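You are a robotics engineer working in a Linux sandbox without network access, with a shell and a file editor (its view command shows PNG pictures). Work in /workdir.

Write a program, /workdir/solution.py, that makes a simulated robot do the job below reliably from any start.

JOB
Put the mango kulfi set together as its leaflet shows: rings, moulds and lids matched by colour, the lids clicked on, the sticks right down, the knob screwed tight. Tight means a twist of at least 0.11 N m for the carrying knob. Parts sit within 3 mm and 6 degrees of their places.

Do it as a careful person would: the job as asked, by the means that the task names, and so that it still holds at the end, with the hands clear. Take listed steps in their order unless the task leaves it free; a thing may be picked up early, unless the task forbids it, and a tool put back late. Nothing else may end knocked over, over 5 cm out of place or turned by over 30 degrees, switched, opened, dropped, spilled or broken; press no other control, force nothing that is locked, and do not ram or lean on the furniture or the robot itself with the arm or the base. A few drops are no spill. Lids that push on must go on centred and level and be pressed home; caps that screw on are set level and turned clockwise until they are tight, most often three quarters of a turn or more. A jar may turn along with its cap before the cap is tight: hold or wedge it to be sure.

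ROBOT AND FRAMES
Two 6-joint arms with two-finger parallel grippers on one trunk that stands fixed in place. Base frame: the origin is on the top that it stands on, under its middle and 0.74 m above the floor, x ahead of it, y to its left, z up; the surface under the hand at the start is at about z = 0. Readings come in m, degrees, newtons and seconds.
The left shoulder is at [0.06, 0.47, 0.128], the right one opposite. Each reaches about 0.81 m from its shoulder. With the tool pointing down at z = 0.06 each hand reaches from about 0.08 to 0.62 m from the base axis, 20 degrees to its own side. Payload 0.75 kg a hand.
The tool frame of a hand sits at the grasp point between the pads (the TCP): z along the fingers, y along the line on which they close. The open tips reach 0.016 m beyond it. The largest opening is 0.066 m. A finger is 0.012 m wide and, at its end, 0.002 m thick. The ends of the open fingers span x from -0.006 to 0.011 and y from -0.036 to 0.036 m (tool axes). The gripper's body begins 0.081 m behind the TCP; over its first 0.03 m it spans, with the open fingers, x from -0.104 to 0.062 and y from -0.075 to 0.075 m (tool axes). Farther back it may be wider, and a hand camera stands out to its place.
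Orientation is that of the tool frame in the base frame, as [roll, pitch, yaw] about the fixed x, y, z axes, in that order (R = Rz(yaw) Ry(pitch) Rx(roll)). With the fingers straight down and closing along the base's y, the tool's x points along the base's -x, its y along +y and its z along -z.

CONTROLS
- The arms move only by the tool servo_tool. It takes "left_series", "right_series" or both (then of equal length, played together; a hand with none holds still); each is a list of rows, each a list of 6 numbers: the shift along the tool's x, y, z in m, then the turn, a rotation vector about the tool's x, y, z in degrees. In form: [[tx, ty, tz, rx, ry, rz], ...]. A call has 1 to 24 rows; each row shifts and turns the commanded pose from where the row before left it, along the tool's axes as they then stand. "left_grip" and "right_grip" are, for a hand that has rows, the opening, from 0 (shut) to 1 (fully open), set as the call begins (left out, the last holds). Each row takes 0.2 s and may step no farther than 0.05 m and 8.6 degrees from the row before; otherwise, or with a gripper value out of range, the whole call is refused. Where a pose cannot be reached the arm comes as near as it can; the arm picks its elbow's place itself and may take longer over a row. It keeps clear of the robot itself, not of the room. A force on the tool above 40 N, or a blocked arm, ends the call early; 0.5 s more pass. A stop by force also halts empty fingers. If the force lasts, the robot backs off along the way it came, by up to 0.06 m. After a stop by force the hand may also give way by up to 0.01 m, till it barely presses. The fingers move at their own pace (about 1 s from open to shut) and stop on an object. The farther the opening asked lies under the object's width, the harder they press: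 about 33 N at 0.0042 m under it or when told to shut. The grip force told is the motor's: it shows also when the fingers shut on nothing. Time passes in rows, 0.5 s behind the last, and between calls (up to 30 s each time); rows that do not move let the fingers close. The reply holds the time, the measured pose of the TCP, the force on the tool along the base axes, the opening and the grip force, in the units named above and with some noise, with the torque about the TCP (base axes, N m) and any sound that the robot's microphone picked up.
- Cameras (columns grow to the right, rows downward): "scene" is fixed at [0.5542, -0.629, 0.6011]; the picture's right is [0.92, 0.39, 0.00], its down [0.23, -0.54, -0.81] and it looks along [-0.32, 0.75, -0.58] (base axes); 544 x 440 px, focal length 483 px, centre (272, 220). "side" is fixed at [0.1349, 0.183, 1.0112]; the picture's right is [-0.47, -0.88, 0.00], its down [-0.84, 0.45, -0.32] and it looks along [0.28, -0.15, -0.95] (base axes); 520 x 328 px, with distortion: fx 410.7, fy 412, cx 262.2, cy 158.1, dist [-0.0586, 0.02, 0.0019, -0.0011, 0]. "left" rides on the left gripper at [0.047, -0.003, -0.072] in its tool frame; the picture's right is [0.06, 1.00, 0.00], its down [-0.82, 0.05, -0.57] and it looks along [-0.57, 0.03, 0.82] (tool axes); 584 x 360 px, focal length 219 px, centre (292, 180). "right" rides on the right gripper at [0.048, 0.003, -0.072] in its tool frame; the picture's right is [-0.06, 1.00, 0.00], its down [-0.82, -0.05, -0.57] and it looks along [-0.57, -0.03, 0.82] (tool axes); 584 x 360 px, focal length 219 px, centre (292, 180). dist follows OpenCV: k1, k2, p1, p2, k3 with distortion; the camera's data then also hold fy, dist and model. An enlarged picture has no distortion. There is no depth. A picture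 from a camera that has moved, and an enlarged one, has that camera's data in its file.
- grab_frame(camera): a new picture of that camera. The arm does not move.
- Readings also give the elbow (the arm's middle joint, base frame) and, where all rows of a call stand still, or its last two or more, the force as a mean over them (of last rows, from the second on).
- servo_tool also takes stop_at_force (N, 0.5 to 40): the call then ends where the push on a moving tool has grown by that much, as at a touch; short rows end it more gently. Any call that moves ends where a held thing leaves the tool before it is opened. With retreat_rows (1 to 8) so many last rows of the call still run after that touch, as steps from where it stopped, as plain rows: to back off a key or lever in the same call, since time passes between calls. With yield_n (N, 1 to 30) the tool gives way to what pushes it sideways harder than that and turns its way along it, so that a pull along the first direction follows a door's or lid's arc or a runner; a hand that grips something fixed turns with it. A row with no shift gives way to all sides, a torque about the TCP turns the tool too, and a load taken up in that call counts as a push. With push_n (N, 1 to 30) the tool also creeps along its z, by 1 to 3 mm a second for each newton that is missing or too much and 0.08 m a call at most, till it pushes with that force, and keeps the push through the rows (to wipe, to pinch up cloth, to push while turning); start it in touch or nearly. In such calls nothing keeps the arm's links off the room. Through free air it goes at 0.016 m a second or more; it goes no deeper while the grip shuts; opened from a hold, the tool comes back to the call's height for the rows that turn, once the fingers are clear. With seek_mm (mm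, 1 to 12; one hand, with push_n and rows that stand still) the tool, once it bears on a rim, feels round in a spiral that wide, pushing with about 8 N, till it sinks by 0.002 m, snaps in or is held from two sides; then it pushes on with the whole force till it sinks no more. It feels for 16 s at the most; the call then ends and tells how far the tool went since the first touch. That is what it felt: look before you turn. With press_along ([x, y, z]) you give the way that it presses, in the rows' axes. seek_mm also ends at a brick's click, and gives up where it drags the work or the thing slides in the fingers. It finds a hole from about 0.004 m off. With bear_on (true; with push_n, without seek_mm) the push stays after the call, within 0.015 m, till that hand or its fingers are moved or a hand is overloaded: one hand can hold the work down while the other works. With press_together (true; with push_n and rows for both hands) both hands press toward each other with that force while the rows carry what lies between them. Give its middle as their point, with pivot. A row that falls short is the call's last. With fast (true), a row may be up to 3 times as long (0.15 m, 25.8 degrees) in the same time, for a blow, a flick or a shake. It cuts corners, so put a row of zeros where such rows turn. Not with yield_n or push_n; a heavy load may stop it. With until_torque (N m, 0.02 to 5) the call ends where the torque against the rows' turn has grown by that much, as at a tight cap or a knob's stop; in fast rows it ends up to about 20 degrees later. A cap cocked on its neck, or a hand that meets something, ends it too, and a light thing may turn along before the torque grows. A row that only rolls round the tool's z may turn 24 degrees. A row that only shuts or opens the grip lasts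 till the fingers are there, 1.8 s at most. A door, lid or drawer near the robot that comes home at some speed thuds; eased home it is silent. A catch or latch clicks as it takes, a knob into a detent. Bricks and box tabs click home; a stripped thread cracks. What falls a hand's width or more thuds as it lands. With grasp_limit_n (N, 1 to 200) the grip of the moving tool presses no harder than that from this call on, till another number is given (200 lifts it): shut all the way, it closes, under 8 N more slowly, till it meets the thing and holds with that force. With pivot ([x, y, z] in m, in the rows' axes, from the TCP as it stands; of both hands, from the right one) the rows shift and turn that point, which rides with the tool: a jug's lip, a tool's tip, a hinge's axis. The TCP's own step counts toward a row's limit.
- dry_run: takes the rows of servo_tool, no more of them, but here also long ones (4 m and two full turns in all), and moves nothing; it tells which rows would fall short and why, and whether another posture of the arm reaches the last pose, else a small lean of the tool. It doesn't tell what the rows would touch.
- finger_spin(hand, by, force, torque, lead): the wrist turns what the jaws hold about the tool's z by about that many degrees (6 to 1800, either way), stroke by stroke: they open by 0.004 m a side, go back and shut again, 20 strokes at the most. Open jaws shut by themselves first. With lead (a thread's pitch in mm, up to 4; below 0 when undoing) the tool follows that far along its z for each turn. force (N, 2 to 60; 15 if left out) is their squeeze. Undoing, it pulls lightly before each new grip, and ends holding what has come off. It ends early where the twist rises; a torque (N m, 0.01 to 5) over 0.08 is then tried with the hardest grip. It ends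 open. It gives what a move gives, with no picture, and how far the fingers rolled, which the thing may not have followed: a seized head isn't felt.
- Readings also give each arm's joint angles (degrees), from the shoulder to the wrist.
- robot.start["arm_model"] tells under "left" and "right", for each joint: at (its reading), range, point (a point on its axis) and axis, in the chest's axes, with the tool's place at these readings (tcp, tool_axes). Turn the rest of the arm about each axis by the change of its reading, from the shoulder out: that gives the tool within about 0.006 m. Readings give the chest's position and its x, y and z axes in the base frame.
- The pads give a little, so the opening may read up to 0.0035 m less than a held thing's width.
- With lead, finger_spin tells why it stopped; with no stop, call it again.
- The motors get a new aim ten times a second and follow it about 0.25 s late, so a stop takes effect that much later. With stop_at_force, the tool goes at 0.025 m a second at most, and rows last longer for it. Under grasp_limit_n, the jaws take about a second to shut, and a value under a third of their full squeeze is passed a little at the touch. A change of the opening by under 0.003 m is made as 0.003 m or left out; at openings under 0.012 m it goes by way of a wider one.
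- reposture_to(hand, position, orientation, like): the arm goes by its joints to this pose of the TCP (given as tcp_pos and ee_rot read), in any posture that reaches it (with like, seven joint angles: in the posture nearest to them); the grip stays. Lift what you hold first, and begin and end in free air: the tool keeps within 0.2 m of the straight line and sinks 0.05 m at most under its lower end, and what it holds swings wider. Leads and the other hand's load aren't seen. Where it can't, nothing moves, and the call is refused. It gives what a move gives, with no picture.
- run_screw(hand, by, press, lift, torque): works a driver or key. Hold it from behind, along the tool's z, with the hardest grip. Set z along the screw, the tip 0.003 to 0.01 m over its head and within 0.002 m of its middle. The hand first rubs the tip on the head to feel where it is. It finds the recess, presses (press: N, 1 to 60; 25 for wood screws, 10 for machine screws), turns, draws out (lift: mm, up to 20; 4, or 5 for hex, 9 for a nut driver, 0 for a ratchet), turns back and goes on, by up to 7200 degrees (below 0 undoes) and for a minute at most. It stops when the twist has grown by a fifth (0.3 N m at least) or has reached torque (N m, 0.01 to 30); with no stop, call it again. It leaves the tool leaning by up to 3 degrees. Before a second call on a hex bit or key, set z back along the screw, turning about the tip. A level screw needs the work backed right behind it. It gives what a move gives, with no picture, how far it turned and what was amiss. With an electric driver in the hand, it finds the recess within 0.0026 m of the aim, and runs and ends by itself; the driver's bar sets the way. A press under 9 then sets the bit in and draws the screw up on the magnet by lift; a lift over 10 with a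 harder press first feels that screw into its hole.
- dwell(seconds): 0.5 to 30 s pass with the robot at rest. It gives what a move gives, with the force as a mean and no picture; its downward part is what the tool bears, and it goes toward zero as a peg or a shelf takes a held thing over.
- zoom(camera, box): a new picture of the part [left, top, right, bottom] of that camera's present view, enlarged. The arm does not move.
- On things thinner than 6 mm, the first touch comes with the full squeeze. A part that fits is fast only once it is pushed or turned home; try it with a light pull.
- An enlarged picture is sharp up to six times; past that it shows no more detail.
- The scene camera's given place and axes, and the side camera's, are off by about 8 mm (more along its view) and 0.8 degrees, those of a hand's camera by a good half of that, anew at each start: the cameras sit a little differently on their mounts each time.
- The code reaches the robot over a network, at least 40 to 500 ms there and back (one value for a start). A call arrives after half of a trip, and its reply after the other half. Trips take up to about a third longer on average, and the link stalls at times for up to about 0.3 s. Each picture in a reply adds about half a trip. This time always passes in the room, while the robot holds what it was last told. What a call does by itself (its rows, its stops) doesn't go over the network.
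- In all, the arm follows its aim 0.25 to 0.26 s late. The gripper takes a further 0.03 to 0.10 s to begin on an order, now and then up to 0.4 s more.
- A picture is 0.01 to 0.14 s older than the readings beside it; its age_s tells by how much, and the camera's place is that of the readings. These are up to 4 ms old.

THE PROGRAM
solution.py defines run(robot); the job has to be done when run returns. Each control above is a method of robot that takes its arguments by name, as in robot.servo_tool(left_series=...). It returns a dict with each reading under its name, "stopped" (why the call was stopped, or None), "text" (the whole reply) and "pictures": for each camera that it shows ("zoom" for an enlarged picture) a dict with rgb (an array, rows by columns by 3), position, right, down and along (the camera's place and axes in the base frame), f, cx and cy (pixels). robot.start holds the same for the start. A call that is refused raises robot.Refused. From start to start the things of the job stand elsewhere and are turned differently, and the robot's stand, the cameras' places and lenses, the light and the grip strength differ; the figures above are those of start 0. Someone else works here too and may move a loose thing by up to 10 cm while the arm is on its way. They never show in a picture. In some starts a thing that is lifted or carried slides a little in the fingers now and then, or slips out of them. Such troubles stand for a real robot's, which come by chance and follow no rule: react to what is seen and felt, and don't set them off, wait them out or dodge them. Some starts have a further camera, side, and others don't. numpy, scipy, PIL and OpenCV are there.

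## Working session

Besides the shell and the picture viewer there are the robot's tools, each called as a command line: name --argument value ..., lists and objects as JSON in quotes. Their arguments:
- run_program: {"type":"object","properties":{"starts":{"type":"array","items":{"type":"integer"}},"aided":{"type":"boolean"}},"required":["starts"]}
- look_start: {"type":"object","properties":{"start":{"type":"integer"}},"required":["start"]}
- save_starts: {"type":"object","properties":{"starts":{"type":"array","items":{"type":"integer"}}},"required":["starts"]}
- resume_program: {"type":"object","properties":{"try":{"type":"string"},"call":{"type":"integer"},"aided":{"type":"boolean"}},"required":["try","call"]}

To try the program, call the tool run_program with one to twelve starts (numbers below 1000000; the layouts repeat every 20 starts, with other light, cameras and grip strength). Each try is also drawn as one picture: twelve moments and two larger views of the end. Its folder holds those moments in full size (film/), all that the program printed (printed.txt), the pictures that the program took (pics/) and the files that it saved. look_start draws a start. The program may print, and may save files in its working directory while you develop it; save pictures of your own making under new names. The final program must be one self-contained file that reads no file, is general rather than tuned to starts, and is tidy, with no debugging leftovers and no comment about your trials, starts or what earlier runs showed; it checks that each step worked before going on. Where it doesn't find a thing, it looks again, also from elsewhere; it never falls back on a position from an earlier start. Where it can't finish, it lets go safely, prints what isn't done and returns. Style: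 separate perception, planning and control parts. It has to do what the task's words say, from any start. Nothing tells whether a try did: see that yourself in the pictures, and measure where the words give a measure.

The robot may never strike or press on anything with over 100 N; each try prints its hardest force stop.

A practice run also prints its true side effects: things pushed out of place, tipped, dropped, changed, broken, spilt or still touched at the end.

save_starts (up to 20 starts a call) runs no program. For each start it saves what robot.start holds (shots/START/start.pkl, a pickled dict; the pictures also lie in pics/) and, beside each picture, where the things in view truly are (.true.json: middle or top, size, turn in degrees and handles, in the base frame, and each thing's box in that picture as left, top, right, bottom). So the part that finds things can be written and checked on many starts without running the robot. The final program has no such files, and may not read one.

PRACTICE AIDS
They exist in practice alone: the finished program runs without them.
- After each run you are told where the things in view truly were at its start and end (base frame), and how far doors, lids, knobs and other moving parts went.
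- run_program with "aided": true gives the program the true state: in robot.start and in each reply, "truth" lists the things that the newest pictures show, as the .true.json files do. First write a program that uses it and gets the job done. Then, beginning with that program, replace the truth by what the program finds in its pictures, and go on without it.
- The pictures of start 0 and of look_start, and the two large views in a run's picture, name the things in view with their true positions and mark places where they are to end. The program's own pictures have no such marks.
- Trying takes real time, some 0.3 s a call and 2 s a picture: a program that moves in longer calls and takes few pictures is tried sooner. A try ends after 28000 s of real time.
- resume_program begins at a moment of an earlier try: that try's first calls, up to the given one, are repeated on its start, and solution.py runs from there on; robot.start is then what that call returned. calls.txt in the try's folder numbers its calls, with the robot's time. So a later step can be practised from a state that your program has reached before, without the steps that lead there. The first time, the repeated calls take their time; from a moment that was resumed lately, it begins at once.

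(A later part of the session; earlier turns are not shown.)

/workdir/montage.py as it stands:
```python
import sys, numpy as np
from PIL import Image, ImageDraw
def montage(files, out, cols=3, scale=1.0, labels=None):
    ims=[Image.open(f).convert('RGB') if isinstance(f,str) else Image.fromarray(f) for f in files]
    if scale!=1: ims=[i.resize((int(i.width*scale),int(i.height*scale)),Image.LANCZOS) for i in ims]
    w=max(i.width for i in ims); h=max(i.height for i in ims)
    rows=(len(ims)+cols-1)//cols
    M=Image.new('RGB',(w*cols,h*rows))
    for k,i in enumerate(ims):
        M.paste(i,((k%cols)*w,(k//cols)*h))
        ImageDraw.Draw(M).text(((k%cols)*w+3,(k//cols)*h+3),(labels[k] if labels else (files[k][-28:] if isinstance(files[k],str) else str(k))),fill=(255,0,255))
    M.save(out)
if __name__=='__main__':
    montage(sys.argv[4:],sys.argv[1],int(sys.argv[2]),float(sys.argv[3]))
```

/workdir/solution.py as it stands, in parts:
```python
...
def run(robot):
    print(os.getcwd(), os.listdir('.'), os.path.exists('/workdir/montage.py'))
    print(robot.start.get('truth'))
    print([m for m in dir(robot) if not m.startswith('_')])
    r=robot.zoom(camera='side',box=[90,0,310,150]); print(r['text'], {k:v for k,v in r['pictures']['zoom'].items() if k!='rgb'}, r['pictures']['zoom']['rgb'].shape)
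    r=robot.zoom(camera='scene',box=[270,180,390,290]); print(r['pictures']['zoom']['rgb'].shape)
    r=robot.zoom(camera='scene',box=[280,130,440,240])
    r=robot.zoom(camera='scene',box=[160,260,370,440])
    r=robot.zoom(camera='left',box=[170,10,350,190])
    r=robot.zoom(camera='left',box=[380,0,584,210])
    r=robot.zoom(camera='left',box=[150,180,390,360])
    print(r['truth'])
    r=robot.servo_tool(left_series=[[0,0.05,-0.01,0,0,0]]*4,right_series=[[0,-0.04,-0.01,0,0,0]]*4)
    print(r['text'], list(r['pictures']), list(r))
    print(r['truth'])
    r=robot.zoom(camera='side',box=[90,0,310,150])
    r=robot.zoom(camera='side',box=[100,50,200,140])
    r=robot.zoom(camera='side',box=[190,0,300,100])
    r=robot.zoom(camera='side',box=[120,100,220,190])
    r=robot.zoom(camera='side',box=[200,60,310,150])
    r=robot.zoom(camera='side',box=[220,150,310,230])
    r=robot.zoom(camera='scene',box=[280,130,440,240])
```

```bash
cd /workdir; ls -R runs; head -c 600 runs/002_start0/printed.txt; echo; grep -n "servo_tool\|dwell" runs/002_start0/printed.txt | head -3 | cut -c1-600; cat runs/002_start0/calls.txt; sed -i 's/\[\[0,0.05,-0.01,0,0,0\]\]\*4/[[0,0.04,-0.01,0,0,0]]*5/; s/\[\[0,-0.04,-0.01,0,0,0\]\]\*4/[[0,-0.03,-0.01,0,0,0]]*5/; /truth/d' solution.py
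```

```text
runs:
002_start0

runs/002_start0:
calls.txt
film
film.png
pics
printed.txt
solution.py

runs/002_start0/film:
00_0s.png
01_0s.png
02_0s.png
03_0s.png
04_0s.png
05_0s.png
06_1s.png
07_1s.png
08_1s.png
09_1s.png
10_1s.png
11_1s.png

runs/002_start0/pics:
000_left.json
000_left.png
000_right.json
000_right.png
000_scene.json
000_scene.png
000_side.json
000_side.png
001_zoom.json
001_zoom.png
002_zoom.json
002_zoom.png
003_zoom.json
003_zoom.png
004_zoom.json
004_zoom.png
005_zoom.json
005_zoom.png
006_zoom.json
006_zoom.png
007_zoom.json
007_zoom.png
/workdir/runs/002_start0 ['.link', 'solution.py', 'printed.txt', 'pics'] True
[{'name': 'kulfi stand', 'centre': [0.371, 0.075, 0.047], 'size': [0.172, 0.172, 0.094], 'yaw': 80.0, 'tilt': 0, 'foot_top_z': [0.0, 0.094]}, {'name': 'red kulfi mould', 'centre': [0.449, 0.324, 0.045], 'size': [0.045, 0.045, 0.082], 'yaw': -89.0, 'tilt': 0, 'foot_top_z': [0.004, 0.086]}, {'name': 'yellow kulfi mould', 'centre': [0.359, 0.363, 0.045], 'size': [0.045, 0.045, 0.082], 'yaw': -89.0, 'tilt': 0, 'foot_top_z': [0.004, 0.086]}, {'name': 'green kulfi mould', 'centre': [0.448, 0.404, 0.045], 'size': [0.045, 0.
13:    r=robot.servo_tool(left_series=[[0,0.05,-0.01,0,0,0]]*4,right_series=[[0,-0.04,-0.01,0,0,0]]*4)
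1 0.1 s zoom
2 0.1 s zoom
3 0.2 s zoom
4 0.2 s zoom
5 0.3 s zoom
6 0.4 s zoom
7 0.5 s zoom
```

run_program --starts '[0]' --aided true

```text
start 0: the program ran to its end; ended at 3 s after 15 calls; force stops 0; side effects: none; picture: runs/003_start0/film.png
truly, at the start (base frame, m): kulfi stand middle [0.371, 0.075, 0.047], turned 80.0 degrees; red kulfi mould middle [0.449, 0.324, 0.045], turned -89.0 degrees; yellow kulfi mould middle [0.359, 0.363, 0.045], turned -89.0 degrees; green kulfi mould middle [0.448, 0.404, 0.045], turned -89.0 degrees; blue kulfi mould middle [0.45, 0.244, 0.045], turned -89.0 degrees; white kulfi mould middle [0.36, 0.283, 0.045], turned -89.0 degrees; bamboo stick middle [0.433, -0.113, 0.069], turned -97.0 degrees; bamboo stick middle [0.428, -0.158, 0.069], turned -97.0 degrees; bamboo stick middle [0.422, -0.202, 0.069], turned -97.0 degrees; bamboo stick middle [0.416, -0.247, 0.069], turned -97.0 degrees; bamboo stick middle [0.411, -0.291, 0.069], turned -97.0 degrees; red mould lid middle [0.318, -0.27, 0.015], turned -97.0 degrees; yellow mould lid middle [0.338, -0.111, 0.015], turned -97.0 degrees; green mould lid middle [0.248, -0.14, 0.015], turned -97.0 degrees; blue mould lid middle [0.328, -0.19, 0.015], turned -97.0 degrees; white mould lid middle [0.238, -0.219, 0.015], turned -97.0 degrees
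truly, at the end (base frame, m): kulfi stand middle [0.371, 0.075, 0.047], turned 80.0 degrees; red kulfi mould middle [0.449, 0.324, 0.045], turned -89.0 degrees; yellow kulfi mould middle [0.359, 0.363, 0.045], turned -89.0 degrees; green kulfi mould middle [0.448, 0.404, 0.045], turned -89.0 degrees; blue kulfi mould middle [0.45, 0.244, 0.045], turned -89.0 degrees; white kulfi mould middle [0.36, 0.283, 0.045], turned -89.0 degrees; bamboo stick middle [0.433, -0.113, 0.069], turned -97.0 degrees; bamboo stick middle [0.428, -0.158, 0.069], turned -97.0 degrees; bamboo stick middle [0.422, -0.202, 0.069], turned -97.0 degrees; bamboo stick middle [0.416, -0.247, 0.069], turned -97.0 degrees; bamboo stick middle [0.411, -0.291, 0.069], turned -97.0 degrees; red mould lid middle [0.318, -0.27, 0.015], turned -97.0 degrees; yellow mould lid middle [0.338, -0.111, 0.015], turned -97.0 degrees; green mould lid middle [0.248, -0.14, 0.015], turned -97.0 degrees; blue mould lid middle [0.328, -0.19, 0.015], turned -97.0 degrees; white mould lid middle [0.238, -0.219, 0.015], turned -97.0 degrees
/workdir/runs/003_start0 ['.link', 'solution.py', 'printed.txt', 'pics'] True
['Refused', 'start']
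2.15 times; it has an f, cx and cy of its own {'position': array([0.1349, 0.183 , 1.0112]), 'right': array([-0.471 , -0.8821,  0.    ]), 'down': array([-0.836 ,  0.4463, -0.3192]), 'along': array([ 0.2816, -0.1503, -0.9477]), 'f': 881.0, 'cx': 395.8, 'cy': 344.7, 'age_s': 0.035} (327, 520, 3)
(440, 544, 3)
clock: 2.0
left_tcp_pos: [0.3388, 0.301, 0.286]
left_ee_rot: [179.7, -0.7, 179.9]
left_contact_force: [4.1, -2.1, 3.0]
left_ft_torque: [-0.06, -0.1, -0.01]
left_opening: 0.0661
left_grasp_force: 0.0
left_joint angles: [31.2, -4.9, 0.0, 84.7, 0.1, 101.1, 31.1]
left_elbow: [0.0889, 0.4529, 0.432]
right_tcp_pos: [0.3094, -0.3226, 0.2848]
right_ee_rot: [-179.7, -0.5, -179.8]
right_contact_force: [2.8, 1.6, 1.6]
right_ft_torque: [0.02, -0.13, -0.03]
right_opening: 0.0661
right_grasp_force: 0.1
right_joint angles: [30.6, -11.9, 0.0, 92.2, 0.0, 100.4, 30.4]
right_elbow: [0.0569, -0.472, 0.434]
left joints allow a turn about the tool's z of: [200.0, -140.0]
right joints allow a turn about the tool's z of: [140.0, -200.0]
chest position: [-0.0001, 0.0, 0.1279]
chest axes: [[1.0, 0.0, 0.0], [0.0, 1.0, 0.0], [0.0, 0.0, 1.0]] [] ['stopped', 'text', 'clock', 'left_tcp_pos', 'left_ee_rot', 'left_contact_force', 'left_ft_torque', 'left_opening', 'left_grasp_force', 'left_joint angles', 'left_elbow', 'right_tcp_pos', 'right_ee_rot', 'right_contact_force', 'right_ft_torque', 'right_opening', 'right_grasp_force', 'right_joint angles', 'right_elbow', "left joints allow a turn about the tool's z of", "right joints allow a turn about the tool's z of", 'chest position', 'chest axes', 'truth', 'pictures']
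```

```bash
cd /workdir; ls runs/003_start0/pics | grep png | tr '\n' ' '; P=runs/003_start0/pics; python3 montage.py view/m1.png 3 1 $P/00[2-7]_zoom.png;  python3 montage.py view/m2.png 3 1 $(ls $P/*_zoom.png | tail -7 | head -6)
```

```text
000_left.png 000_right.png 000_scene.png 000_side.png 001_zoom.png 002_zoom.png 003_zoom.png 004_zoom.png 005_zoom.png 006_zoom.png 007_zoom.png 009_zoom.png 010_zoom.png 011_zoom.png 012_zoom.png 013_zoom.png 014_zoom.png 015_zoom.png 
```

View /workdir/view/m1.png

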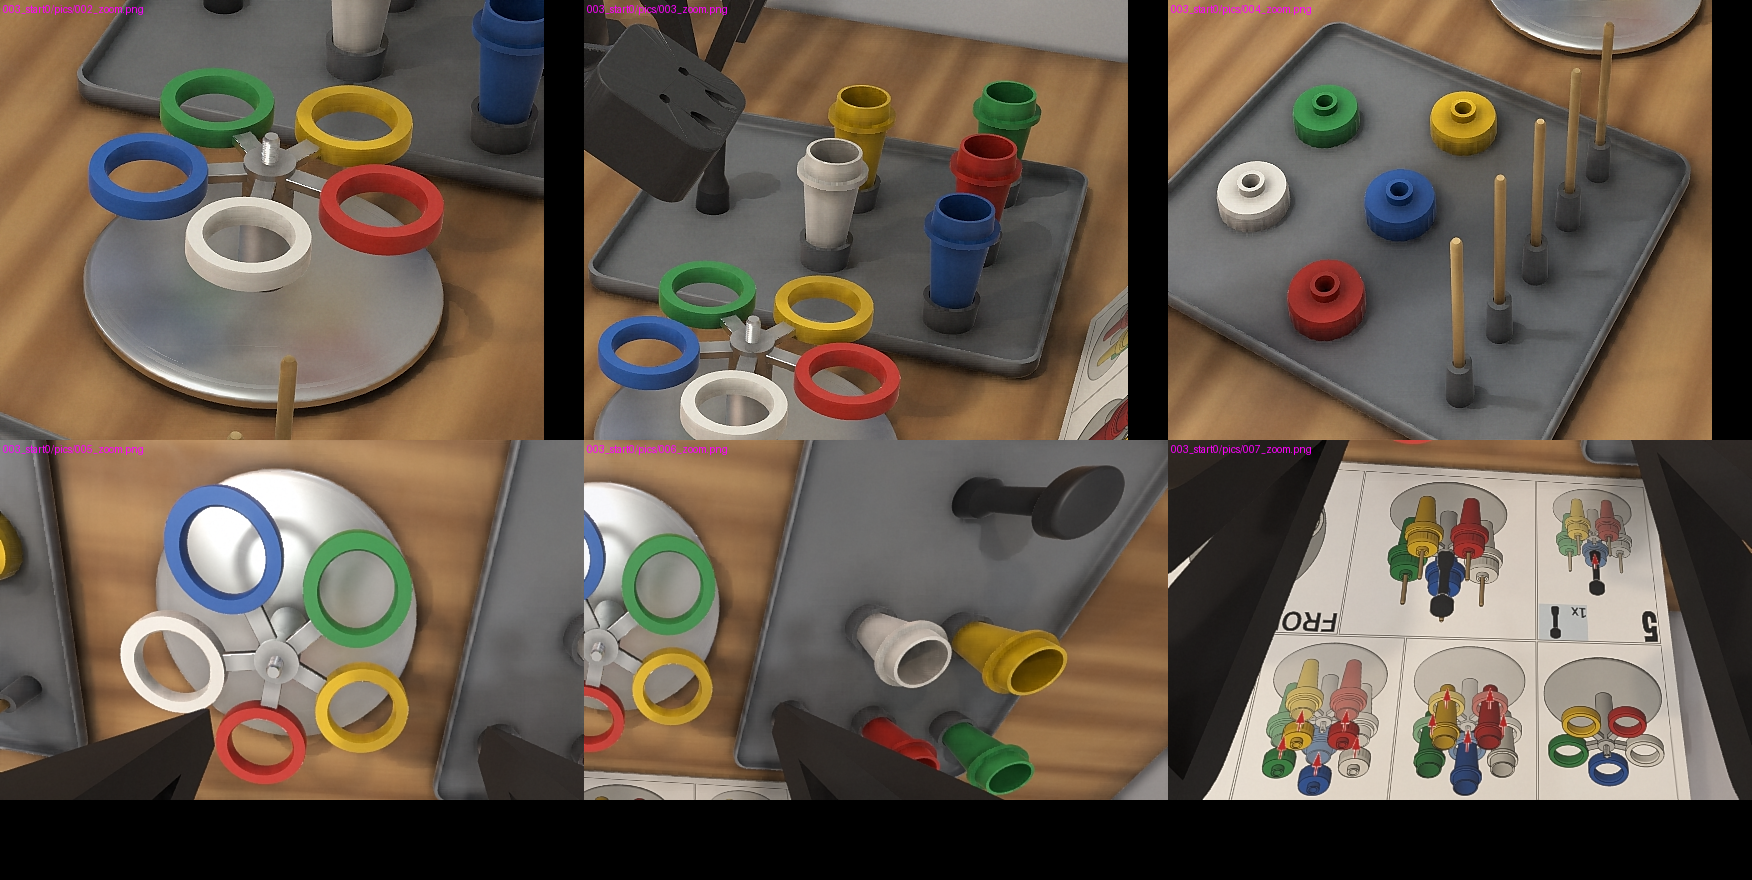

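View /workdir/view/m2.png

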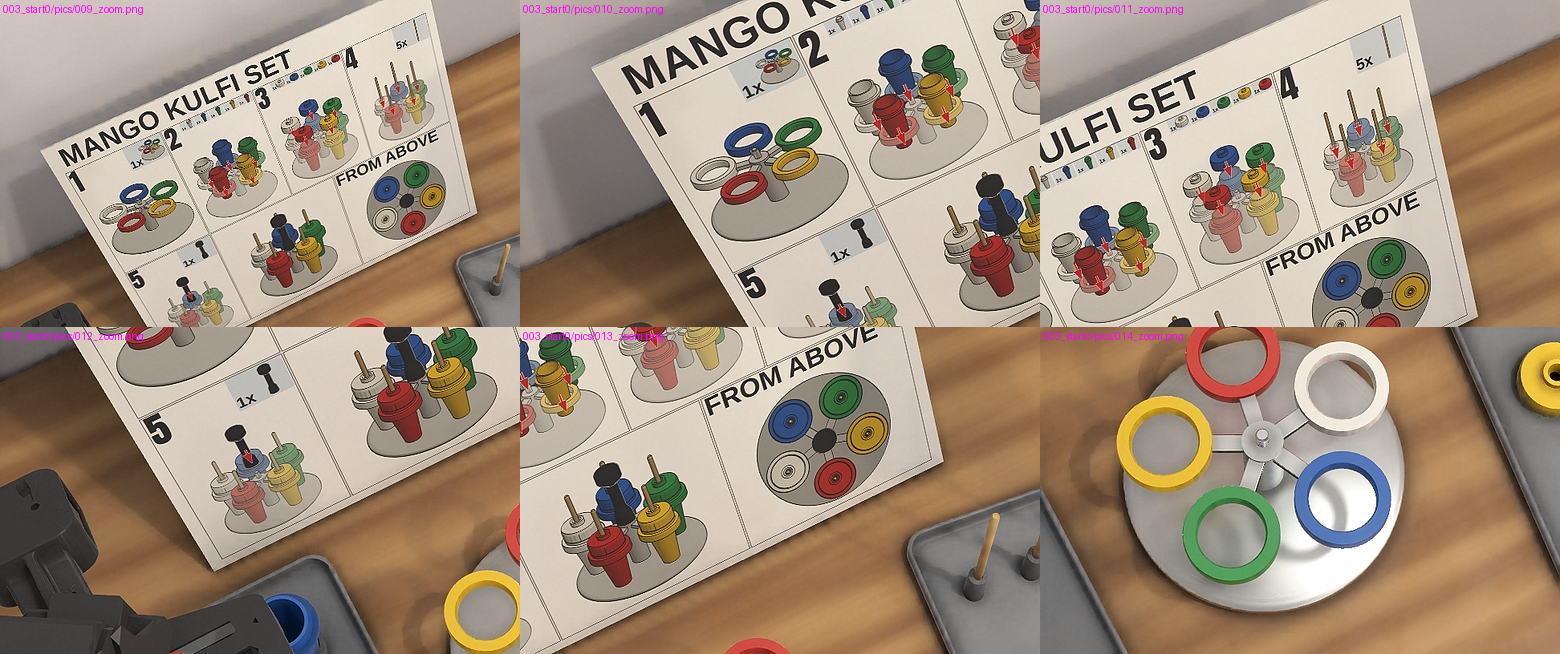

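```bash
cd /workdir
cat > ortho.py <<'E'
import pickle, numpy as np, cv2, sys
def proj(p,P):
    d=P-p['position']; x=d@p['right']; y=d@p['down']; z=d@p['along']
    x=x/z;y=y/z
    if 'dist' in p:
        k1,k2,p1,p2,k3=p['dist']; r2=x*x+y*y; f=1+k1*r2+k2*r2**2+k3*r2**3
        x,y=x*f+2*p1*x*y+p2*(r2+2*x*x), y*f+p1*(r2+2*y*y)+2*p2*x*y
    return np.stack([p['cx']+p['f']*x,p['cy']+p.get('fy',p['f'])*y],-1)
def ortho(p,z=0,res=0.002,xr=(-0.15,0.75),yr=(-0.6,0.6)):
    xs=np.arange(xr[1],xr[0],-res); ys=np.arange(yr[1],yr[0],-res)
    X,Y=np.meshgrid(xs,ys,indexing='ij'); uv=proj(p,np.stack([X,Y,X*0+z],-1)).astype(np.float32)
    im=cv2.remap(p['rgb'],uv[...,0],uv[...,1],cv2.INTER_LINEAR)
    for x in np.arange(-0.1,0.75,0.1):
        r=int(round((xr[1]-x)/res)); im[r,::4]=(0,255,255); cv2.putText(im,f'{x:.1f}',(0,r),0,0.35,(0,255,255))
    for y in np.arange(-0.5,0.6,0.1):
        c=int(round((yr[1]-y)/res)); im[::4,c]=(0,255,255); cv2.putText(im,f'{y:.1f}',(c,10),0,0.35,(0,255,255))
    return im
if __name__=='__main__':
    from montage import montage
    ims=[];L=[]
    for s in [0,1,5,13,15,16]:
        st=pickle.load(open(f'shots/{s}/start.pkl','rb'))
        ims.append(ortho(st['pictures']['scene' if s in(5,15) else 'side']));L.append(str(s))
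    montage(ims,'view/m1.png',3,1,L)
E
python3 ortho.py; python3 - <<'E'
import pickle
for s in range(20):
    st=pickle.load(open(f'/workdir/shots/{s}/start.pkl','rb'))
    P=st['pictures']
    print(s,[(c,p['rgb'].shape[:2],p['f'],'dist' in p) for c,p in P.items()],P['side']['position'])
E
```

```text
0 [('scene', (440, 544), 482.7, False), ('right', (360, 584), 219.3, False), ('left', (360, 584), 219.3, False), ('side', (328, 520), 410.7, True)] [0.1349 0.183  1.0112]
1 [('scene', (440, 544), 433.3, False), ('right', (360, 584), 219.3, False), ('left', (360, 584), 219.3, False), ('side', (328, 520), 324.1, True)] [0.1262 0.2734 1.0079]
2 [('scene', (440, 544), 460.5, False), ('right', (360, 584), 219.3, False), ('left', (360, 584), 219.3, False), ('side', (328, 520), 347.5, True)] [0.1263 0.2749 0.9857]
3 [('scene', (440, 544), 459.1, False), ('right', (360, 584), 219.3, False), ('left', (360, 584), 219.3, False), ('side', (328, 520), 396.0, True)] [0.104  0.2784 0.9917]
4 [('scene', (440, 544), 449.6, False), ('right', (360, 584), 219.3, False), ('left', (360, 584), 219.3, False), ('side', (328, 520), 423.2, True)] [-0.0265  0.1409  1.3493]
5 [('scene', (440, 544), 604.4, False), ('right', (360, 584), 219.3, False), ('left', (360, 584), 219.3, False), ('side', (328, 520), 381.6, True)] [0.1214 0.2563 0.988 ]
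6 [('scene', (440, 544), 413.0, False), ('right', (360, 584), 219.3, False), ('left', (360, 584), 219.3, False), ('side', (328, 520), 386.0, True)] [0.0994 0.1671 1.0285]
7 [('scene', (440, 544), 439.2, False), ('right', (360, 584), 219.3, False), ('left', (360, 584), 219.3, False), ('side', (328, 520), 377.8, True)] [0.109  0.2999 0.9841]
8 [('scene', (440, 544), 604.4, False), ('right', (360, 584), 219.3, False), ('left', (360, 584), 219.3, False), ('side', (328, 520), 411.5, True)] [0.116  0.2137 1.0079]
9 [('scene', (440, 544), 479.5, False), ('right', (360, 584), 219.3, False), ('left', (360, 584), 219.3, False), ('side', (328, 520), 374.0, True)] [0.1209 0.2896 0.9902]
10 [('scene', (440, 544), 460.6, False), ('right', (360, 584), 219.3, False), ('left', (360, 584), 219.3, False), ('side', (328, 520), 378.1, True)] [0.1275 0.2808 0.9832]
11 [('scene', (440, 544), 493.8, False), ('right', (360, 584), 219.3, False), ('left', (360, 584), 219.3, False), ('side', (328, 520), 328.0, True)] [0.4806 0.1795 1.02  ]
12 [('scene', (440, 544), 440.5, False), ('right', (360, 584), 219.3, False), ('left', (360, 584), 219.3, False), ('side', (328, 520), 354.5, True)] [0.1199 0.3536 0.9776]
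13 [('scene', (440, 544), 446.6, False), ('right', (360, 584), 219.3, False), ('left', (360, 584), 219.3, False), ('side', (328, 520), 423.2, True)] [0.0958 0.0665 1.022 ]
14 [('scene', (440, 544), 458.4, False), ('right', (360, 584), 219.3, False), ('left', (360, 584), 219.3, False), ('side', (328, 520), 423.2, True)] [-0.8067 -1.4237  1.1902]
15 [('scene', (440, 544), 604.4, False), ('right', (360, 584), 219.3, False), ('left', (360, 584), 219.3, False), ('side', (328, 520), 423.2, True)] [-0.0066  0.052   0.9773]
16 [('scene', (440, 544), 604.4, False), ('right', (360, 584), 219.3, False), ('left', (360, 584), 219.3, False), ('side', (328, 520), 423.2, True)] [ 0.0471 -0.7794  0.3602]
17 [('scene', (440, 544), 459.7, False), ('right', (360, 584), 219.3, False), ('left', (360, 584), 219.3, False), ('side', (328, 520), 423.2, True)] [-0.1174 -1.0159  0.5055]
18 [('scene', (440, 544), 451.1, False), ('right', (360, 584), 219.3, False), ('left', (360, 584), 219.3, False), ('side', (328, 520), 374.9, True)] [0.1229 0.2899 1.0055]
19 [('scene', (440, 544), 604.4, False), ('right', (360, 584), 219.3, False), ('left', (360, 584), 219.3, False), ('side', (328, 520), 402.8, True)] [0.0894 0.252  0.9958]
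```

View /workdir/view/m1.png

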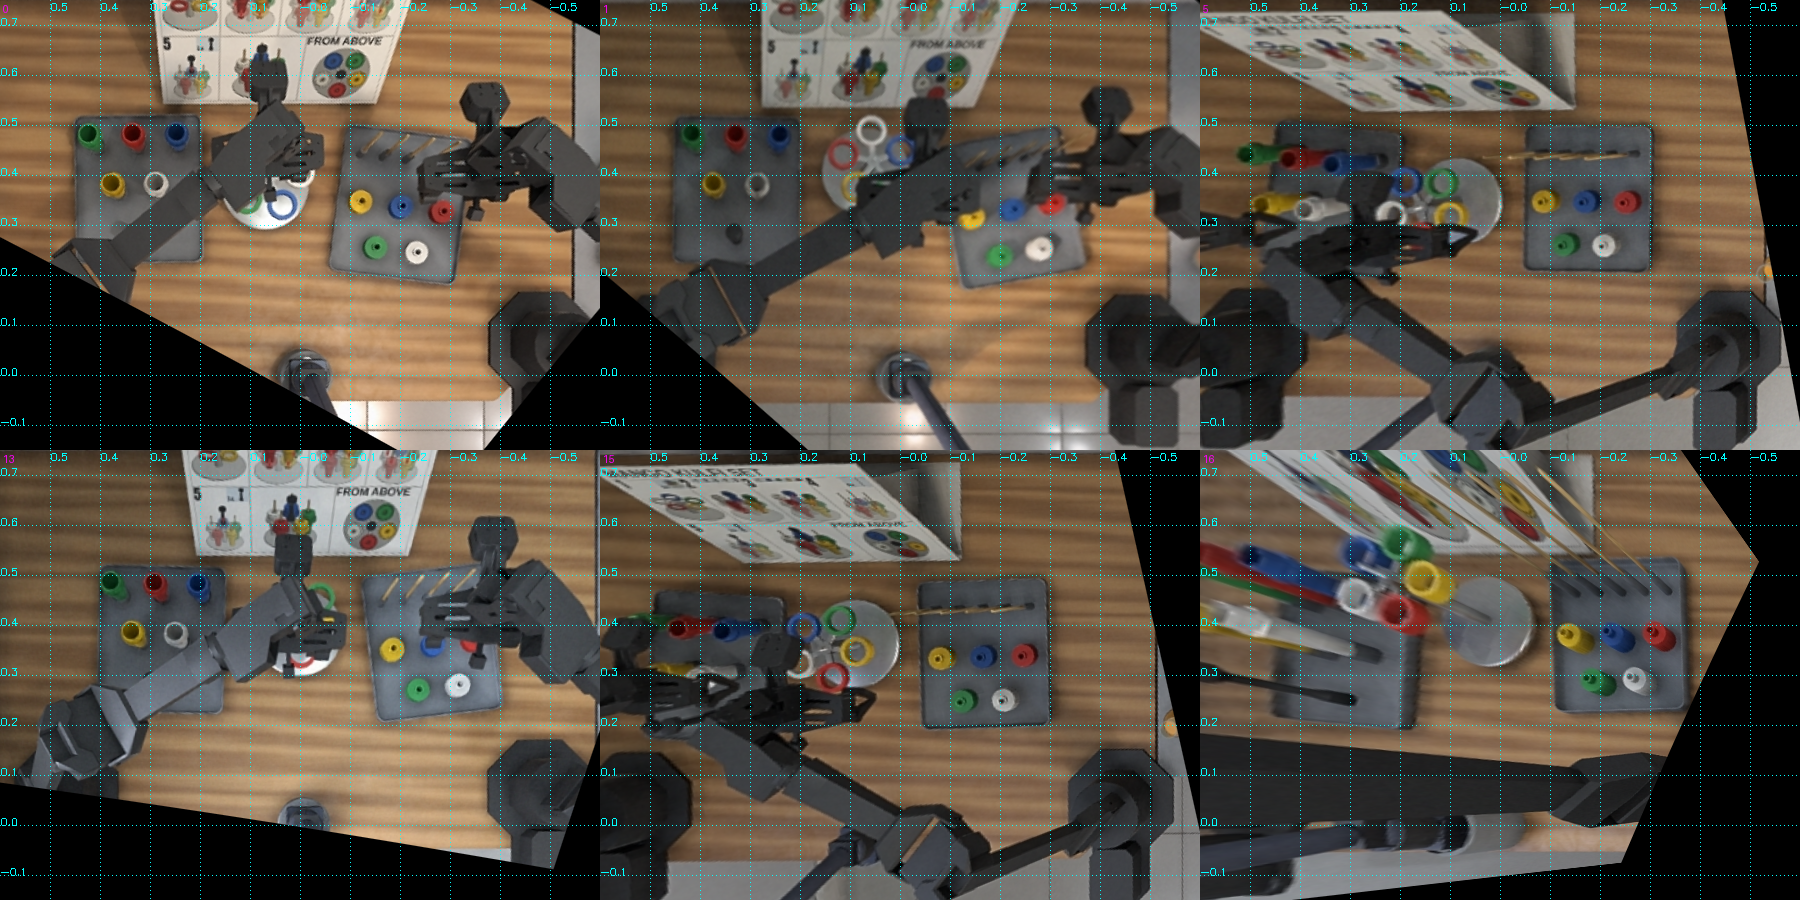

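```bash
mkdir -p /workdir/dev; cd /workdir; cat > dev/rb.py <<'E'
import numpy as np, pickle
from scipy.spatial.transform import Rotation as Rot
np.set_printoptions(precision=4,suppress=True,linewidth=160)
def T_of(p,R):
    T=np.eye(4);T[:3,:3]=R;T[:3,3]=p;return T
def rv(v): return Rot.from_rotvec(v).as_matrix()
def logR(R): return Rot.from_matrix(R).as_rotvec()
def read_pose(r,h): return T_of(r[h+'_tcp_pos'],Rot.from_euler('xyz',r[h+'_ee_rot'],degrees=True).as_matrix())
DOWN=np.diag([-1.,1,-1])
def tool_R(yaw,tilt=0):
    "yaw: heading (deg) of the tool's -x; tilt: fingers lean towards the heading"
    return rv([0,0,np.radians(yaw)])@rv([0,-np.radians(tilt),0])@DOWN
class Chain:
    def __init__(s,start,h):
        m=start['arm_model'][h]; idx=[0,1,3,4,5,6]; c=np.array(start['chest position'])
        s.q0=np.radians(np.array(m['at'])[idx]); s.pt=np.array(m['point'])[idx]+c
        s.ax=np.array(m['axis'])[idx]; s.ax/=np.linalg.norm(s.ax,axis=1)[:,None]
        s.lim=np.radians(np.array(m['range'])[idx])
        s.T0=T_of(np.array(m['tcp'])+c,Rot.from_matrix(np.array(m['tool_axes']).T).as_matrix())
    def fk(s,q,jac=False):
        T=np.eye(4);A=[];P=[]
        for i in range(6):
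            A.append(T[:3,:3]@s.ax[i]);P.append(T[:3,:3]@s.pt[i]+T[:3,3])
            R=rv(s.ax[i]*(q[i]-s.q0[i])); T=T@T_of(s.pt[i]-R@s.pt[i],R)
        T=T@s.T0
        if not jac: return T
        A=np.array(A);P=np.array(P)
        return T,np.vstack([np.cross(A,T[:3,3]-P).T,A.T])
    def ik(s,T,q):
        q=q.copy()
        for _ in range(50):
            F,J=s.fk(q,True); e=np.r_[T[:3,3]-F[:3,3],logR(T[:3,:3]@F[:3,:3].T)]
            d=np.linalg.solve(J.T@J+1e-6*np.eye(6),J.T@e); q+=d*min(1,0.3/max(abs(d).max(),1e-9))
            if abs(d).max()<1e-6: break
        return q
def read_q(r,h): return np.radians(np.array(r[h+'_joint angles'])[[0,1,3,4,5,6]])
def rows_between(A,B,step=0.04,turn=8.0,n=None):
    d=B[:3,3]-A[:3,3]; w=logR(A[:3,:3].T@B[:3,:3])
    n=n or max(1,int(np.ceil(np.linalg.norm(d)/step)),int(np.ceil(np.degrees(np.linalg.norm(w))/turn)))
    return [[*((A[:3,:3]@rv(w*k/n)).T@d/n).tolist(),*np.degrees(w/n).tolist()] for k in range(n)]
class Bot:
    def __init__(s,robot):
        s.robot=robot; s.r=robot.start; s.log=[]
        s.cmd={h:read_pose(s.r,h) for h in('left','right')}
        s.chain={h:Chain(robot.start,h) for h in s.cmd} if 'arm_model' in robot.start else None
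    def call(s,name,tag='',**k):
        r=getattr(s.robot,name)(**k)
        if 'left_tcp_pos' in r: s.r=r
        s.log.append(dict(name=name,tag=tag,args=k,reply=r,last={a:b for a,b in s.r.items() if a!='pictures'},cmd={h:T.copy() for h,T in s.cmd.items()}))
        return r
    def go(s,h,T,step=0.04,hold=0,grip=None,**k):
        rows=rows_between(s.cmd[h],T,step)+[[0]*6]*hold; s.cmd[h]=T.copy()
        if grip is not None: k[h+'_grip']=grip
        for i in range(0,len(rows),24): r=s.call('servo_tool',**{h+'_series':rows[i:i+24]},**k)
        if r['stopped']: print('STOPPED',r['stopped'])
        return r
    def pose(s,h): return read_pose(s.r,h)
    def err(s,h):
        P=s.pose(h);C=s.cmd[h]; return np.r_[(P[:3,3]-C[:3,3])*1000,np.degrees(logR(P[:3,:3]@C[:3,:3].T))].round(1)
    def qerr(s,h):
        c=s.chain[h];q=c.ik(s.pose(h),read_q(s.r,h)); return np.degrees(q-c.ik(s.cmd[h],q)).round(2)
    def save(s): pickle.dump(dict(start=s.robot.start,log=s.log),open('log.pkl','wb'))
E
cat > solution.py <<'E'
import sys,time; sys.path.insert(0,'/workdir/dev')
from rb import *
def run(robot):
    b=Bot(robot); h='right'
    def show(t): print(t,'t',b.r['clock'],'err',b.err(h),'q',b.qerr(h),'F',b.r[h+'_contact_force'],b.r[h+'_ft_torque'])
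    t0=time.time()
    T=T_of([0.3,-0.2,0.22],tool_R(45)); b.go(h,T); show('go')
    b.go(h,T); show('zero'); b.go(h,T,hold=3); show('zero')
    b.call('dwell',seconds=2); show('dwell')
    for ax in range(3):
        for sg in (1,-1):
            for k in range(6):
                T=T.copy();T[ax,3]+=0.002*sg; b.go(h,T); show(f'ax{ax} {sg}')
    for sg in (1,-1):
        for k in range(3):
            T=T.copy();T[2,3]+=0.03*sg; b.go(h,T); show(f'big z {sg}')
    T=T_of([0.2,0.0,0.22],tool_R(70,20)); b.go(h,T); show('go')
    b.go(h,T,hold=2); show('zero')
    print(time.time()-t0, len(b.log))
    r=b.call('dry_run',right_series=[[-0.1,0,0,0,0,0]]); print(r['text'])
    b.save()
E
```

```text
(no output)
```

run_program --starts '[0]'

```text
start 0: the program ran to its end; ended at 41 s after 49 calls; force stops 0; side effects: none; picture: runs/004_start0/film.png
truly, at the start (base frame, m): kulfi stand middle [0.371, 0.075, 0.047], turned 80.0 degrees; red kulfi mould middle [0.449, 0.324, 0.045], turned -89.0 degrees; yellow kulfi mould middle [0.359, 0.363, 0.045], turned -89.0 degrees; green kulfi mould middle [0.448, 0.404, 0.045], turned -89.0 degrees; blue kulfi mould middle [0.45, 0.244, 0.045], turned -89.0 degrees; white kulfi mould middle [0.36, 0.283, 0.045], turned -89.0 degrees; bamboo stick middle [0.433, -0.113, 0.069], turned -97.0 degrees; bamboo stick middle [0.428, -0.158, 0.069], turned -97.0 degrees; bamboo stick middle [0.422, -0.202, 0.069], turned -97.0 degrees; bamboo stick middle [0.416, -0.247, 0.069], turned -97.0 degrees; bamboo stick middle [0.411, -0.291, 0.069], turned -97.0 degrees; red mould lid middle [0.318, -0.27, 0.015], turned -97.0 degrees; yellow mould lid middle [0.338, -0.111, 0.015], turned -97.0 degrees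; green mould lid middle [0.248, -0.14, 0.015], turned -97.0 degrees; blue mould lid middle [0.328, -0.19, 0.015], turned -97.0 degrees; white mould lid middle [0.238, -0.219, 0.015], turned -97.0 degrees
truly, at the end (base frame, m): kulfi stand middle [0.371, 0.075, 0.047], turned 80.0 degrees; red kulfi mould middle [0.449, 0.324, 0.045], turned -89.0 degrees; yellow kulfi mould middle [0.359, 0.363, 0.045], turned -89.0 degrees; green kulfi mould middle [0.448, 0.404, 0.045], turned -89.0 degrees; blue kulfi mould middle [0.45, 0.244, 0.045], turned -89.0 degrees; white kulfi mould middle [0.36, 0.283, 0.045], turned -89.0 degrees; bamboo stick middle [0.433, -0.113, 0.069], turned -97.0 degrees; bamboo stick middle [0.428, -0.158, 0.069], turned -97.0 degrees; bamboo stick middle [0.422, -0.202, 0.069], turned -97.0 degrees; bamboo stick middle [0.416, -0.247, 0.069], turned -97.0 degrees; bamboo stick middle [0.411, -0.291, 0.069], turned -97.0 degrees; red mould lid middle [0.318, -0.27, 0.015], turned -97.0 degrees; yellow mould lid middle [0.338, -0.111, 0.015], turned -97.0 degrees; green mould lid middle [0.248, -0.14, 0.015], turned -97.0 degrees; blue mould lid middle [0.328, -0.19, 0.015], turned -97.0 degrees; white mould lid middle [0.238, -0.219, 0.015], turned -97.0 degrees
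0.5, 0.4, -2.0] [0.11, -0.11, 0.0]
ax2 1 t 27.5 err [-0.7  0.4 -6.2 -0.5  0.6  0.1] q [ 0.04  0.51  0.58  0.15 -0.29 -0.06] F [-0.3, 0.3, -2.7] [0.1, -0.1, 0.0]
ax2 1 t 28.3 err [-0.5  0.7 -5.3 -0.5  0.6  0.1] q [ 0.05  0.57  0.33  0.15 -0.1  -0.05] F [-1.2, -0.7, -2.3] [0.14, -0.12, -0.03]
ax2 1 t 29.0 err [-0.4  0.5 -5.1 -0.5  0.6  0.1] q [ 0.02  0.54  0.32  0.15 -0.07 -0.08] F [-0.9, -1.0, -3.5] [0.07, -0.15, -0.02]
ax2 -1 t 29.8 err [-0.2  0.7 -2.9 -0.4  0.6  0.1] q [ 0.02  0.54 -0.09  0.14  0.25 -0.08] F [0.8, 1.9, 0.0] [-0.11, 0.09, -0.01]
ax2 -1 t 30.5 err [ 0.   1.2 -2.2 -0.3  0.4  0.1] q [ 0.06  0.5  -0.18  0.13  0.18 -0.04] F [3.6, 4.2, 1.9] [-0.1, 0.08, 0.01]
ax2 -1 t 31.3 err [ 0.4  1.5 -1.8 -0.1  0.3  0.1] q [ 0.05  0.46 -0.22  0.12  0.05 -0.05] F [3.2, 4.7, 2.0] [-0.15, 0.09, 0.0]
ax2 -1 t 32.0 err [ 0.1  1.2 -1.9 -0.2  0.4  0.1] q [ 0.05  0.45 -0.18  0.12  0.12 -0.05] F [3.9, 3.1, 2.1] [-0.12, 0.1, -0.01]
ax2 -1 t 32.8 err [-0.2  1.1 -1.8 -0.2  0.4  0.1] q [ 0.07  0.4  -0.14  0.12  0.13 -0.03] F [3.6, 3.7, 2.3] [-0.11, 0.09, -0.02]
ax2 -1 t 33.5 err [-0.2  0.9 -2.3 -0.2  0.4  0.1] q [ 0.05  0.38 -0.01  0.12  0.03 -0.05] F [3.1, 4.4, 1.3] [-0.12, 0.06, 0.01]
big z 1 t 34.3 err [-0.6  0.3 -6.7 -0.4  0.5  0.1] q [ 0.03  0.28  0.94  0.13 -0.63 -0.06] F [-0.6, -0.7, -2.5] [0.09, -0.11, -0.01]
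big z 1 t 35.0 err [-0.4 -1.7 -1.1  0.3 -0.   0. ] q [-0.24 -0.49  0.81  0.19 -0.53 -0.2 ] F [-3.6, -3.4, -3.5] [0.04, -0.1, -0.03]
big z 1 t 35.8 err [-0.4 -1.6 -2.4  0.3 -0.   0. ] q [-0.23 -0.6   1.23  0.2  -0.84 -0.17] F [-3.5, -2.8, -3.3] [0.08, -0.13, -0.02]
big z -1 t 36.6 err [ 2.2  1.5 -4.4 -0.4  0.5 -0. ] q [-0.17  0.78 -0.1   0.14 -0.08 -0.15] F [4.4, 3.7, 3.2] [-0.08, 0.02, -0.01]
big z -1 t 37.3 err [ 1.6  1.1 -3.7 -0.4  0.6 -0. ] q [-0.15  0.79 -0.24  0.14  0.15 -0.14] F [2.8, 4.0, 2.5] [-0.12, 0.09, -0.03]
big z -1 t 38.1 err [ 1.4  1.  -4.3 -0.4  0.5 -0. ] q [-0.13  0.74 -0.07  0.13 -0.07 -0.14] F [4.3, 4.1, 1.8] [-0.08, 0.09, -0.02]
go t 39.8 err [-0.9 -3.3 -2.8 -0.7 -0.1 -0.3] q [ 0.2  -0.27  0.78 -0.52  0.13  0.56] F [-1.6, -4.3, -1.3] [-0.14, 0.09, 0.0]
zero t 41.0 err [-0.3 -2.2 -2.5 -0.6 -0.2 -0.3] q [ 0.16 -0.09  0.49 -0.52  0.14  0.53] F [-0.9, -5.4, -1.9] [-0.14, 0.09, -0.02]
22.427069187164307 48
right hand would fall short: row 1 (row 1: the arm would meet the other arm; short by 0.017 m and 0.0 degrees; no clear posture reaches the last pose from here; it does with the tool turned by [14.0, -5.0, 0.0] degrees about the base axes)
```

```bash
cd /workdir; head -32 runs/004_start0/printed.txt
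```

```text
go t 1.8 err [-0.1  1.4 -2.1 -0.5  0.5 -0.4] q [ 0.13  0.66 -0.4   0.05  0.43  0.53] F [3.0, 4.2, 1.5] [-0.1, 0.1, -0.04]
zero t 2.5 err [-0.3  1.1 -2.3 -0.6  0.4 -0.2] q [ 0.18  0.6  -0.28 -0.05  0.39  0.38] F [4.4, 4.6, 1.4] [-0.14, 0.11, -0.01]
zero t 3.9 err [-0.6  1.  -2.1 -0.4  0.4  0.1] q [ 0.16  0.48 -0.17  0.04  0.29  0.06] F [3.3, 4.5, 0.8] [-0.13, 0.1, 0.01]
dwell t 6.4 err [-0.9  1.  -2.1 -0.4  0.4  0.1] q [ 0.19  0.44 -0.13  0.04  0.29  0.09] F [4.0, 3.8, 1.8] [-0.13, 0.05, -0.01]
ax0 1 t 7.2 err [-1.1 -0.8 -1.9 -0.3  0.4 -0. ] q [-0.02  0.08  0.26  0.13  0.15 -0.03] F [0.7, 0.6, -0.7] [-0.09, -0.04, -0.03]
ax0 1 t 7.9 err [-2.  -2.1 -2.  -0.3  0.4  0.1] q [-0.06 -0.21  0.64  0.12  0.07 -0.16] F [0.1, -1.4, -0.9] [-0.13, 0.04, 0.01]
ax0 1 t 8.7 err [-3.1 -1.5 -1.2 -0.2  0.4  0.1] q [ 0.14 -0.34  0.64  0.12  0.09  0.03] F [-3.1, -1.7, -2.0] [-0.08, 0.01, 0.01]
ax0 1 t 9.4 err [-2.9 -2.7 -0.2 -0.1  0.2  0.1] q [-0.01 -0.62  0.8   0.11  0.02 -0.11] F [-2.5, -2.3, -0.8] [-0.13, 0.06, -0.03]
ax0 1 t 10.2 err [-2.7 -2.4 -0.2 -0.   0.1  0.1] q [-0.   -0.62  0.8   0.1  -0.08 -0.1 ] F [-3.1, -3.6, -1.6] [-0.05, -0.01, 0.02]
ax0 1 t 10.9 err [-3.7 -2.6 -0.5 -0.   0.1  0.1] q [ 0.09 -0.78  1.05  0.1  -0.17 -0.01] F [-2.9, -3.2, -1.5] [-0.05, 0.02, -0.01]
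ax0 -1 t 11.7 err [-1.2 -3.  -0.3 -0.   0.1  0.1] q [-0.24 -0.51  0.68  0.1  -0.07 -0.34] F [-2.1, -2.6, -1.6] [-0.01, -0.08, 0.03]
ax0 -1 t 12.4 err [ 0.  -2.2 -0.3 -0.   0.1  0.1] q [-0.29 -0.24  0.35  0.1  -0.01 -0.39] F [0.7, 0.6, -0.1] [-0.09, 0.03, 0.04]
ax0 -1 t 13.2 err [ 0.8 -0.7 -0.2 -0.   0.1  0.1] q [-0.22  0.07 -0.05  0.1   0.07 -0.33] F [2.4, 1.3, 1.7] [-0.03, -0.04, 0.02]
ax0 -1 t 13.9 err [ 2.  -0.3 -0.4 -0.   0.1  0.1] q [-0.32  0.28 -0.26  0.1   0.08 -0.42] F [3.0, 2.5, 1.4] [-0.03, 0.01, 0.01]
ax0 -1 t 14.7 err [ 1.4  0.6 -1.6 -0.1  0.3  0.1] q [-0.16  0.47 -0.26  0.11  0.09 -0.27] F [3.9, 2.6, 1.8] [-0.14, 0.07, -0.03]
ax0 -1 t 15.5 err [ 1.4  1.  -3.4 -0.4  0.5  0.1] q [-0.13  0.73 -0.24  0.13  0.1  -0.24] F [4.2, 4.8, 1.3] [-0.11, 0.1, -0.01]
ax1 1 t 16.2 err [ 0.8 -0.7 -3.5 -0.4  0.5  0.1] q [-0.24  0.41  0.17  0.13  0.01 -0.34] F [4.0, 2.6, 0.5] [-0.12, 0.05, 0.01]
ax1 1 t 17.0 err [ 0.3 -2.1 -3.4 -0.4  0.5  0.1] q [-0.33  0.15  0.47  0.13 -0.03 -0.43] F [-0.4, -0.4, -1.9] [-0.08, 0.04, 0.02]
ax1 1 t 17.7 err [-0.7 -2.1 -2.3 -0.1  0.3  0.1] q [-0.2  -0.18  0.66  0.12 -0.19 -0.3 ] F [-1.3, -2.3, -2.7] [0.02, -0.03, 0.02]
ax1 1 t 18.5 err [-0.9 -2.4 -0.5  0.1  0.1  0.1] q [-0.19 -0.46  0.66  0.1  -0.2  -0.3 ] F [-1.6, -3.2, -2.0] [0.08, -0.12, 0.01]
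ax1 1 t 19.2 err [ 0.  -2.5  0.2  0.2 -0.1  0.1] q [-0.3  -0.5   0.58  0.09 -0.28 -0.4 ] F [-2.9, -3.9, -3.1] [0.1, -0.11, 0.0]
ax1 1 t 20.0 err [-0.4 -2.7 -0.2  0.1  0.   0.1] q [-0.28 -0.51  0.67  0.09 -0.26 -0.38] F [-1.8, -3.8, -1.8] [0.03, -0.13, 0.01]
ax1 -1 t 20.7 err [-0.2 -0.5  0.   0.1  0.   0.1] q [-0.08 -0.17  0.21  0.09 -0.15 -0.18] F [-0.9, -1.8, -0.1] [0.02, -0.04, -0.02]
ax1 -1 t 21.5 err [0.2 1.2 0.  0.1 0.  0.1] q [ 0.05  0.13 -0.16  0.09 -0.08 -0.05] F [-1.1, 1.0, -0.7] [0.03, -0.05, -0.01]
ax1 -1 t 22.2 err [ 1.   2.3 -0.2  0.1  0.   0.1] q [ 0.07  0.39 -0.43  0.09 -0.06 -0.04] F [1.7, 2.2, 1.0] [0.0, -0.03, -0.01]
ax1 -1 t 23.0 err [ 0.5  2.4 -2.7 -0.2  0.4  0.1] q [ 0.12  0.68 -0.32  0.13  0.03  0.02] F [3.4, 3.6, 1.6] [-0.05, -0.01, 0.0]
ax1 -1 t 23.8 err [ 1.4  3.2 -2.8 -0.2  0.4  0.1] q [ 0.1   0.91 -0.57  0.12  0.06 -0.  ] F [3.6, 4.8, 1.2] [-0.03, -0.02, 0.01]
ax1 -1 t 24.5 err [ 0.6  2.9 -2.8 -0.3  0.4  0.1] q [ 0.16  0.83 -0.47  0.13  0.13  0.06] F [3.4, 4.2, 2.8] [-0.06, 0.05, -0.02]
ax2 1 t 25.2 err [ 0.6  2.8 -4.8 -0.3  0.4  0.1] q [ 0.15  0.83 -0.08  0.13 -0.25  0.05] F [2.5, 2.0, 0.0] [0.08, -0.09, -0.03]
ax2 1 t 26.0 err [-0.3  1.6 -5.  -0.4  0.5  0.1] q [ 0.13  0.6   0.23  0.14 -0.24  0.03] F [1.8, 2.9, -1.0] [0.08, -0.13, -0.03]
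ax2 1 t 26.8 err [-0.9  0.6 -6.7 -0.6  0.7  0.1] q [ 0.09  0.59  0.58  0.15 -0.27 -0.02] F [0.5, 0.4, -2.0] [0.11, -0.11, 0.0]
ax2 1 t 27.5 err [-0.7  0.4 -6.2 -0.5  0.6  0.1] q [ 0.04  0.51  0.58  0.15 -0.29 -0.06] F [-0.3, 0.3, -2.7] [0.1, -0.1, 0.0]
```

```bash
cd /workdir; cat > solution.py <<'E'
import sys,time; sys.path.insert(0,'/workdir/dev')
from rb import *
def run(robot):
    b=Bot(robot)
    def view(h,p,yaw,tilt=0,zoom=None,grip=None):
        b.go(h,T_of(p,tool_R(yaw,tilt)),hold=2,grip=grip)
        b.call('grab_frame',tag=h,camera=h)
        for z in zoom or []: b.call('zoom',tag=h,camera=h,box=z)
        print(len(b.log),h,p,yaw,tilt,b.err(h))
    b.go('right',T_of([0.25,-0.42,0.25],tool_R(20)))
    h='left'
    view(h,[0.3,0.1,0.2],0); view(h,[0.3,0.1,0.14],0,zoom=[[142,0,442,185]]); view(h,[0.33,0.12,0.14],-45); view(h,[0.37,0.075,0.13],-45,zoom=[[142,0,442,185]])
    view(h,[0.37,0.12,0.16],-90); view(h,[0.28,0.16,0.16],-45,20); view(h,[0.25,0.1,0.2],-20,15); view(h,[0.2,0.1,0.15],-10,20); view(h,[0.2,0.08,0.1],0,40,zoom=[[192,110,392,240]])
    view(h,[0.2,0.08,0.1],0,40,grip=0.0,zoom=[[242,130,342,200]]);view(h,[0.2,0.08,0.1],0,40,grip=0.5);view(h,[0.2,0.08,0.2],0,10,grip=1)
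    view(h,[0.3,0.3,0.22],0); view(h,[0.34,0.32,0.17],0); view(h,[0.36,0.32,0.13],-20,zoom=[[142,0,442,185]]); view(h,[0.4,0.33,0.14],-45); view(h,[0.28,0.36,0.14],-20,20); 
    view(h,[0.27,0.32,0.13],0,zoom=[[202,0,382,111]]);view(h,[0.25,0.32,0.2],0)
    b.go(h,T_of([0.25,0.42,0.25],tool_R(-20)))
    b.call('zoom',camera='scene',box=[280,190,380,290]); b.call('zoom',camera='scene',box=[290,145,380,215]); b.call('zoom',camera='scene',box=[340,140,430,220])
    b.call('grab_frame',camera='side');b.call('grab_frame',camera='scene')
    h='right'
    view(h,[0.3,-0.2,0.22],0); view(h,[0.28,-0.2,0.12],0,zoom=[[142,0,442,185]]); view(h,[0.3,-0.2,0.09],30); view(h,[0.27,-0.18,0.08],60,zoom=[[142,0,442,185]]); view(h,[0.25,-0.25,0.12],40,20)
    view(h,[0.35,-0.2,0.17],0,10); view(h,[0.42,-0.2,0.17],40,10);view(h,[0.32,-0.2,0.14],0,35,zoom=[[142,60,442,245]])
    view(h,[0.3,-0.05,0.18],60,15); view(h,[0.33,0.0,0.17],60,25); view(h,[0.2,0.0,0.2],30,15); view(h,[0.18,0.03,0.15],20,10); view(h,[0.18,0.03,0.22],45,20)
    b.save()
E
```

```text
(no output)
```

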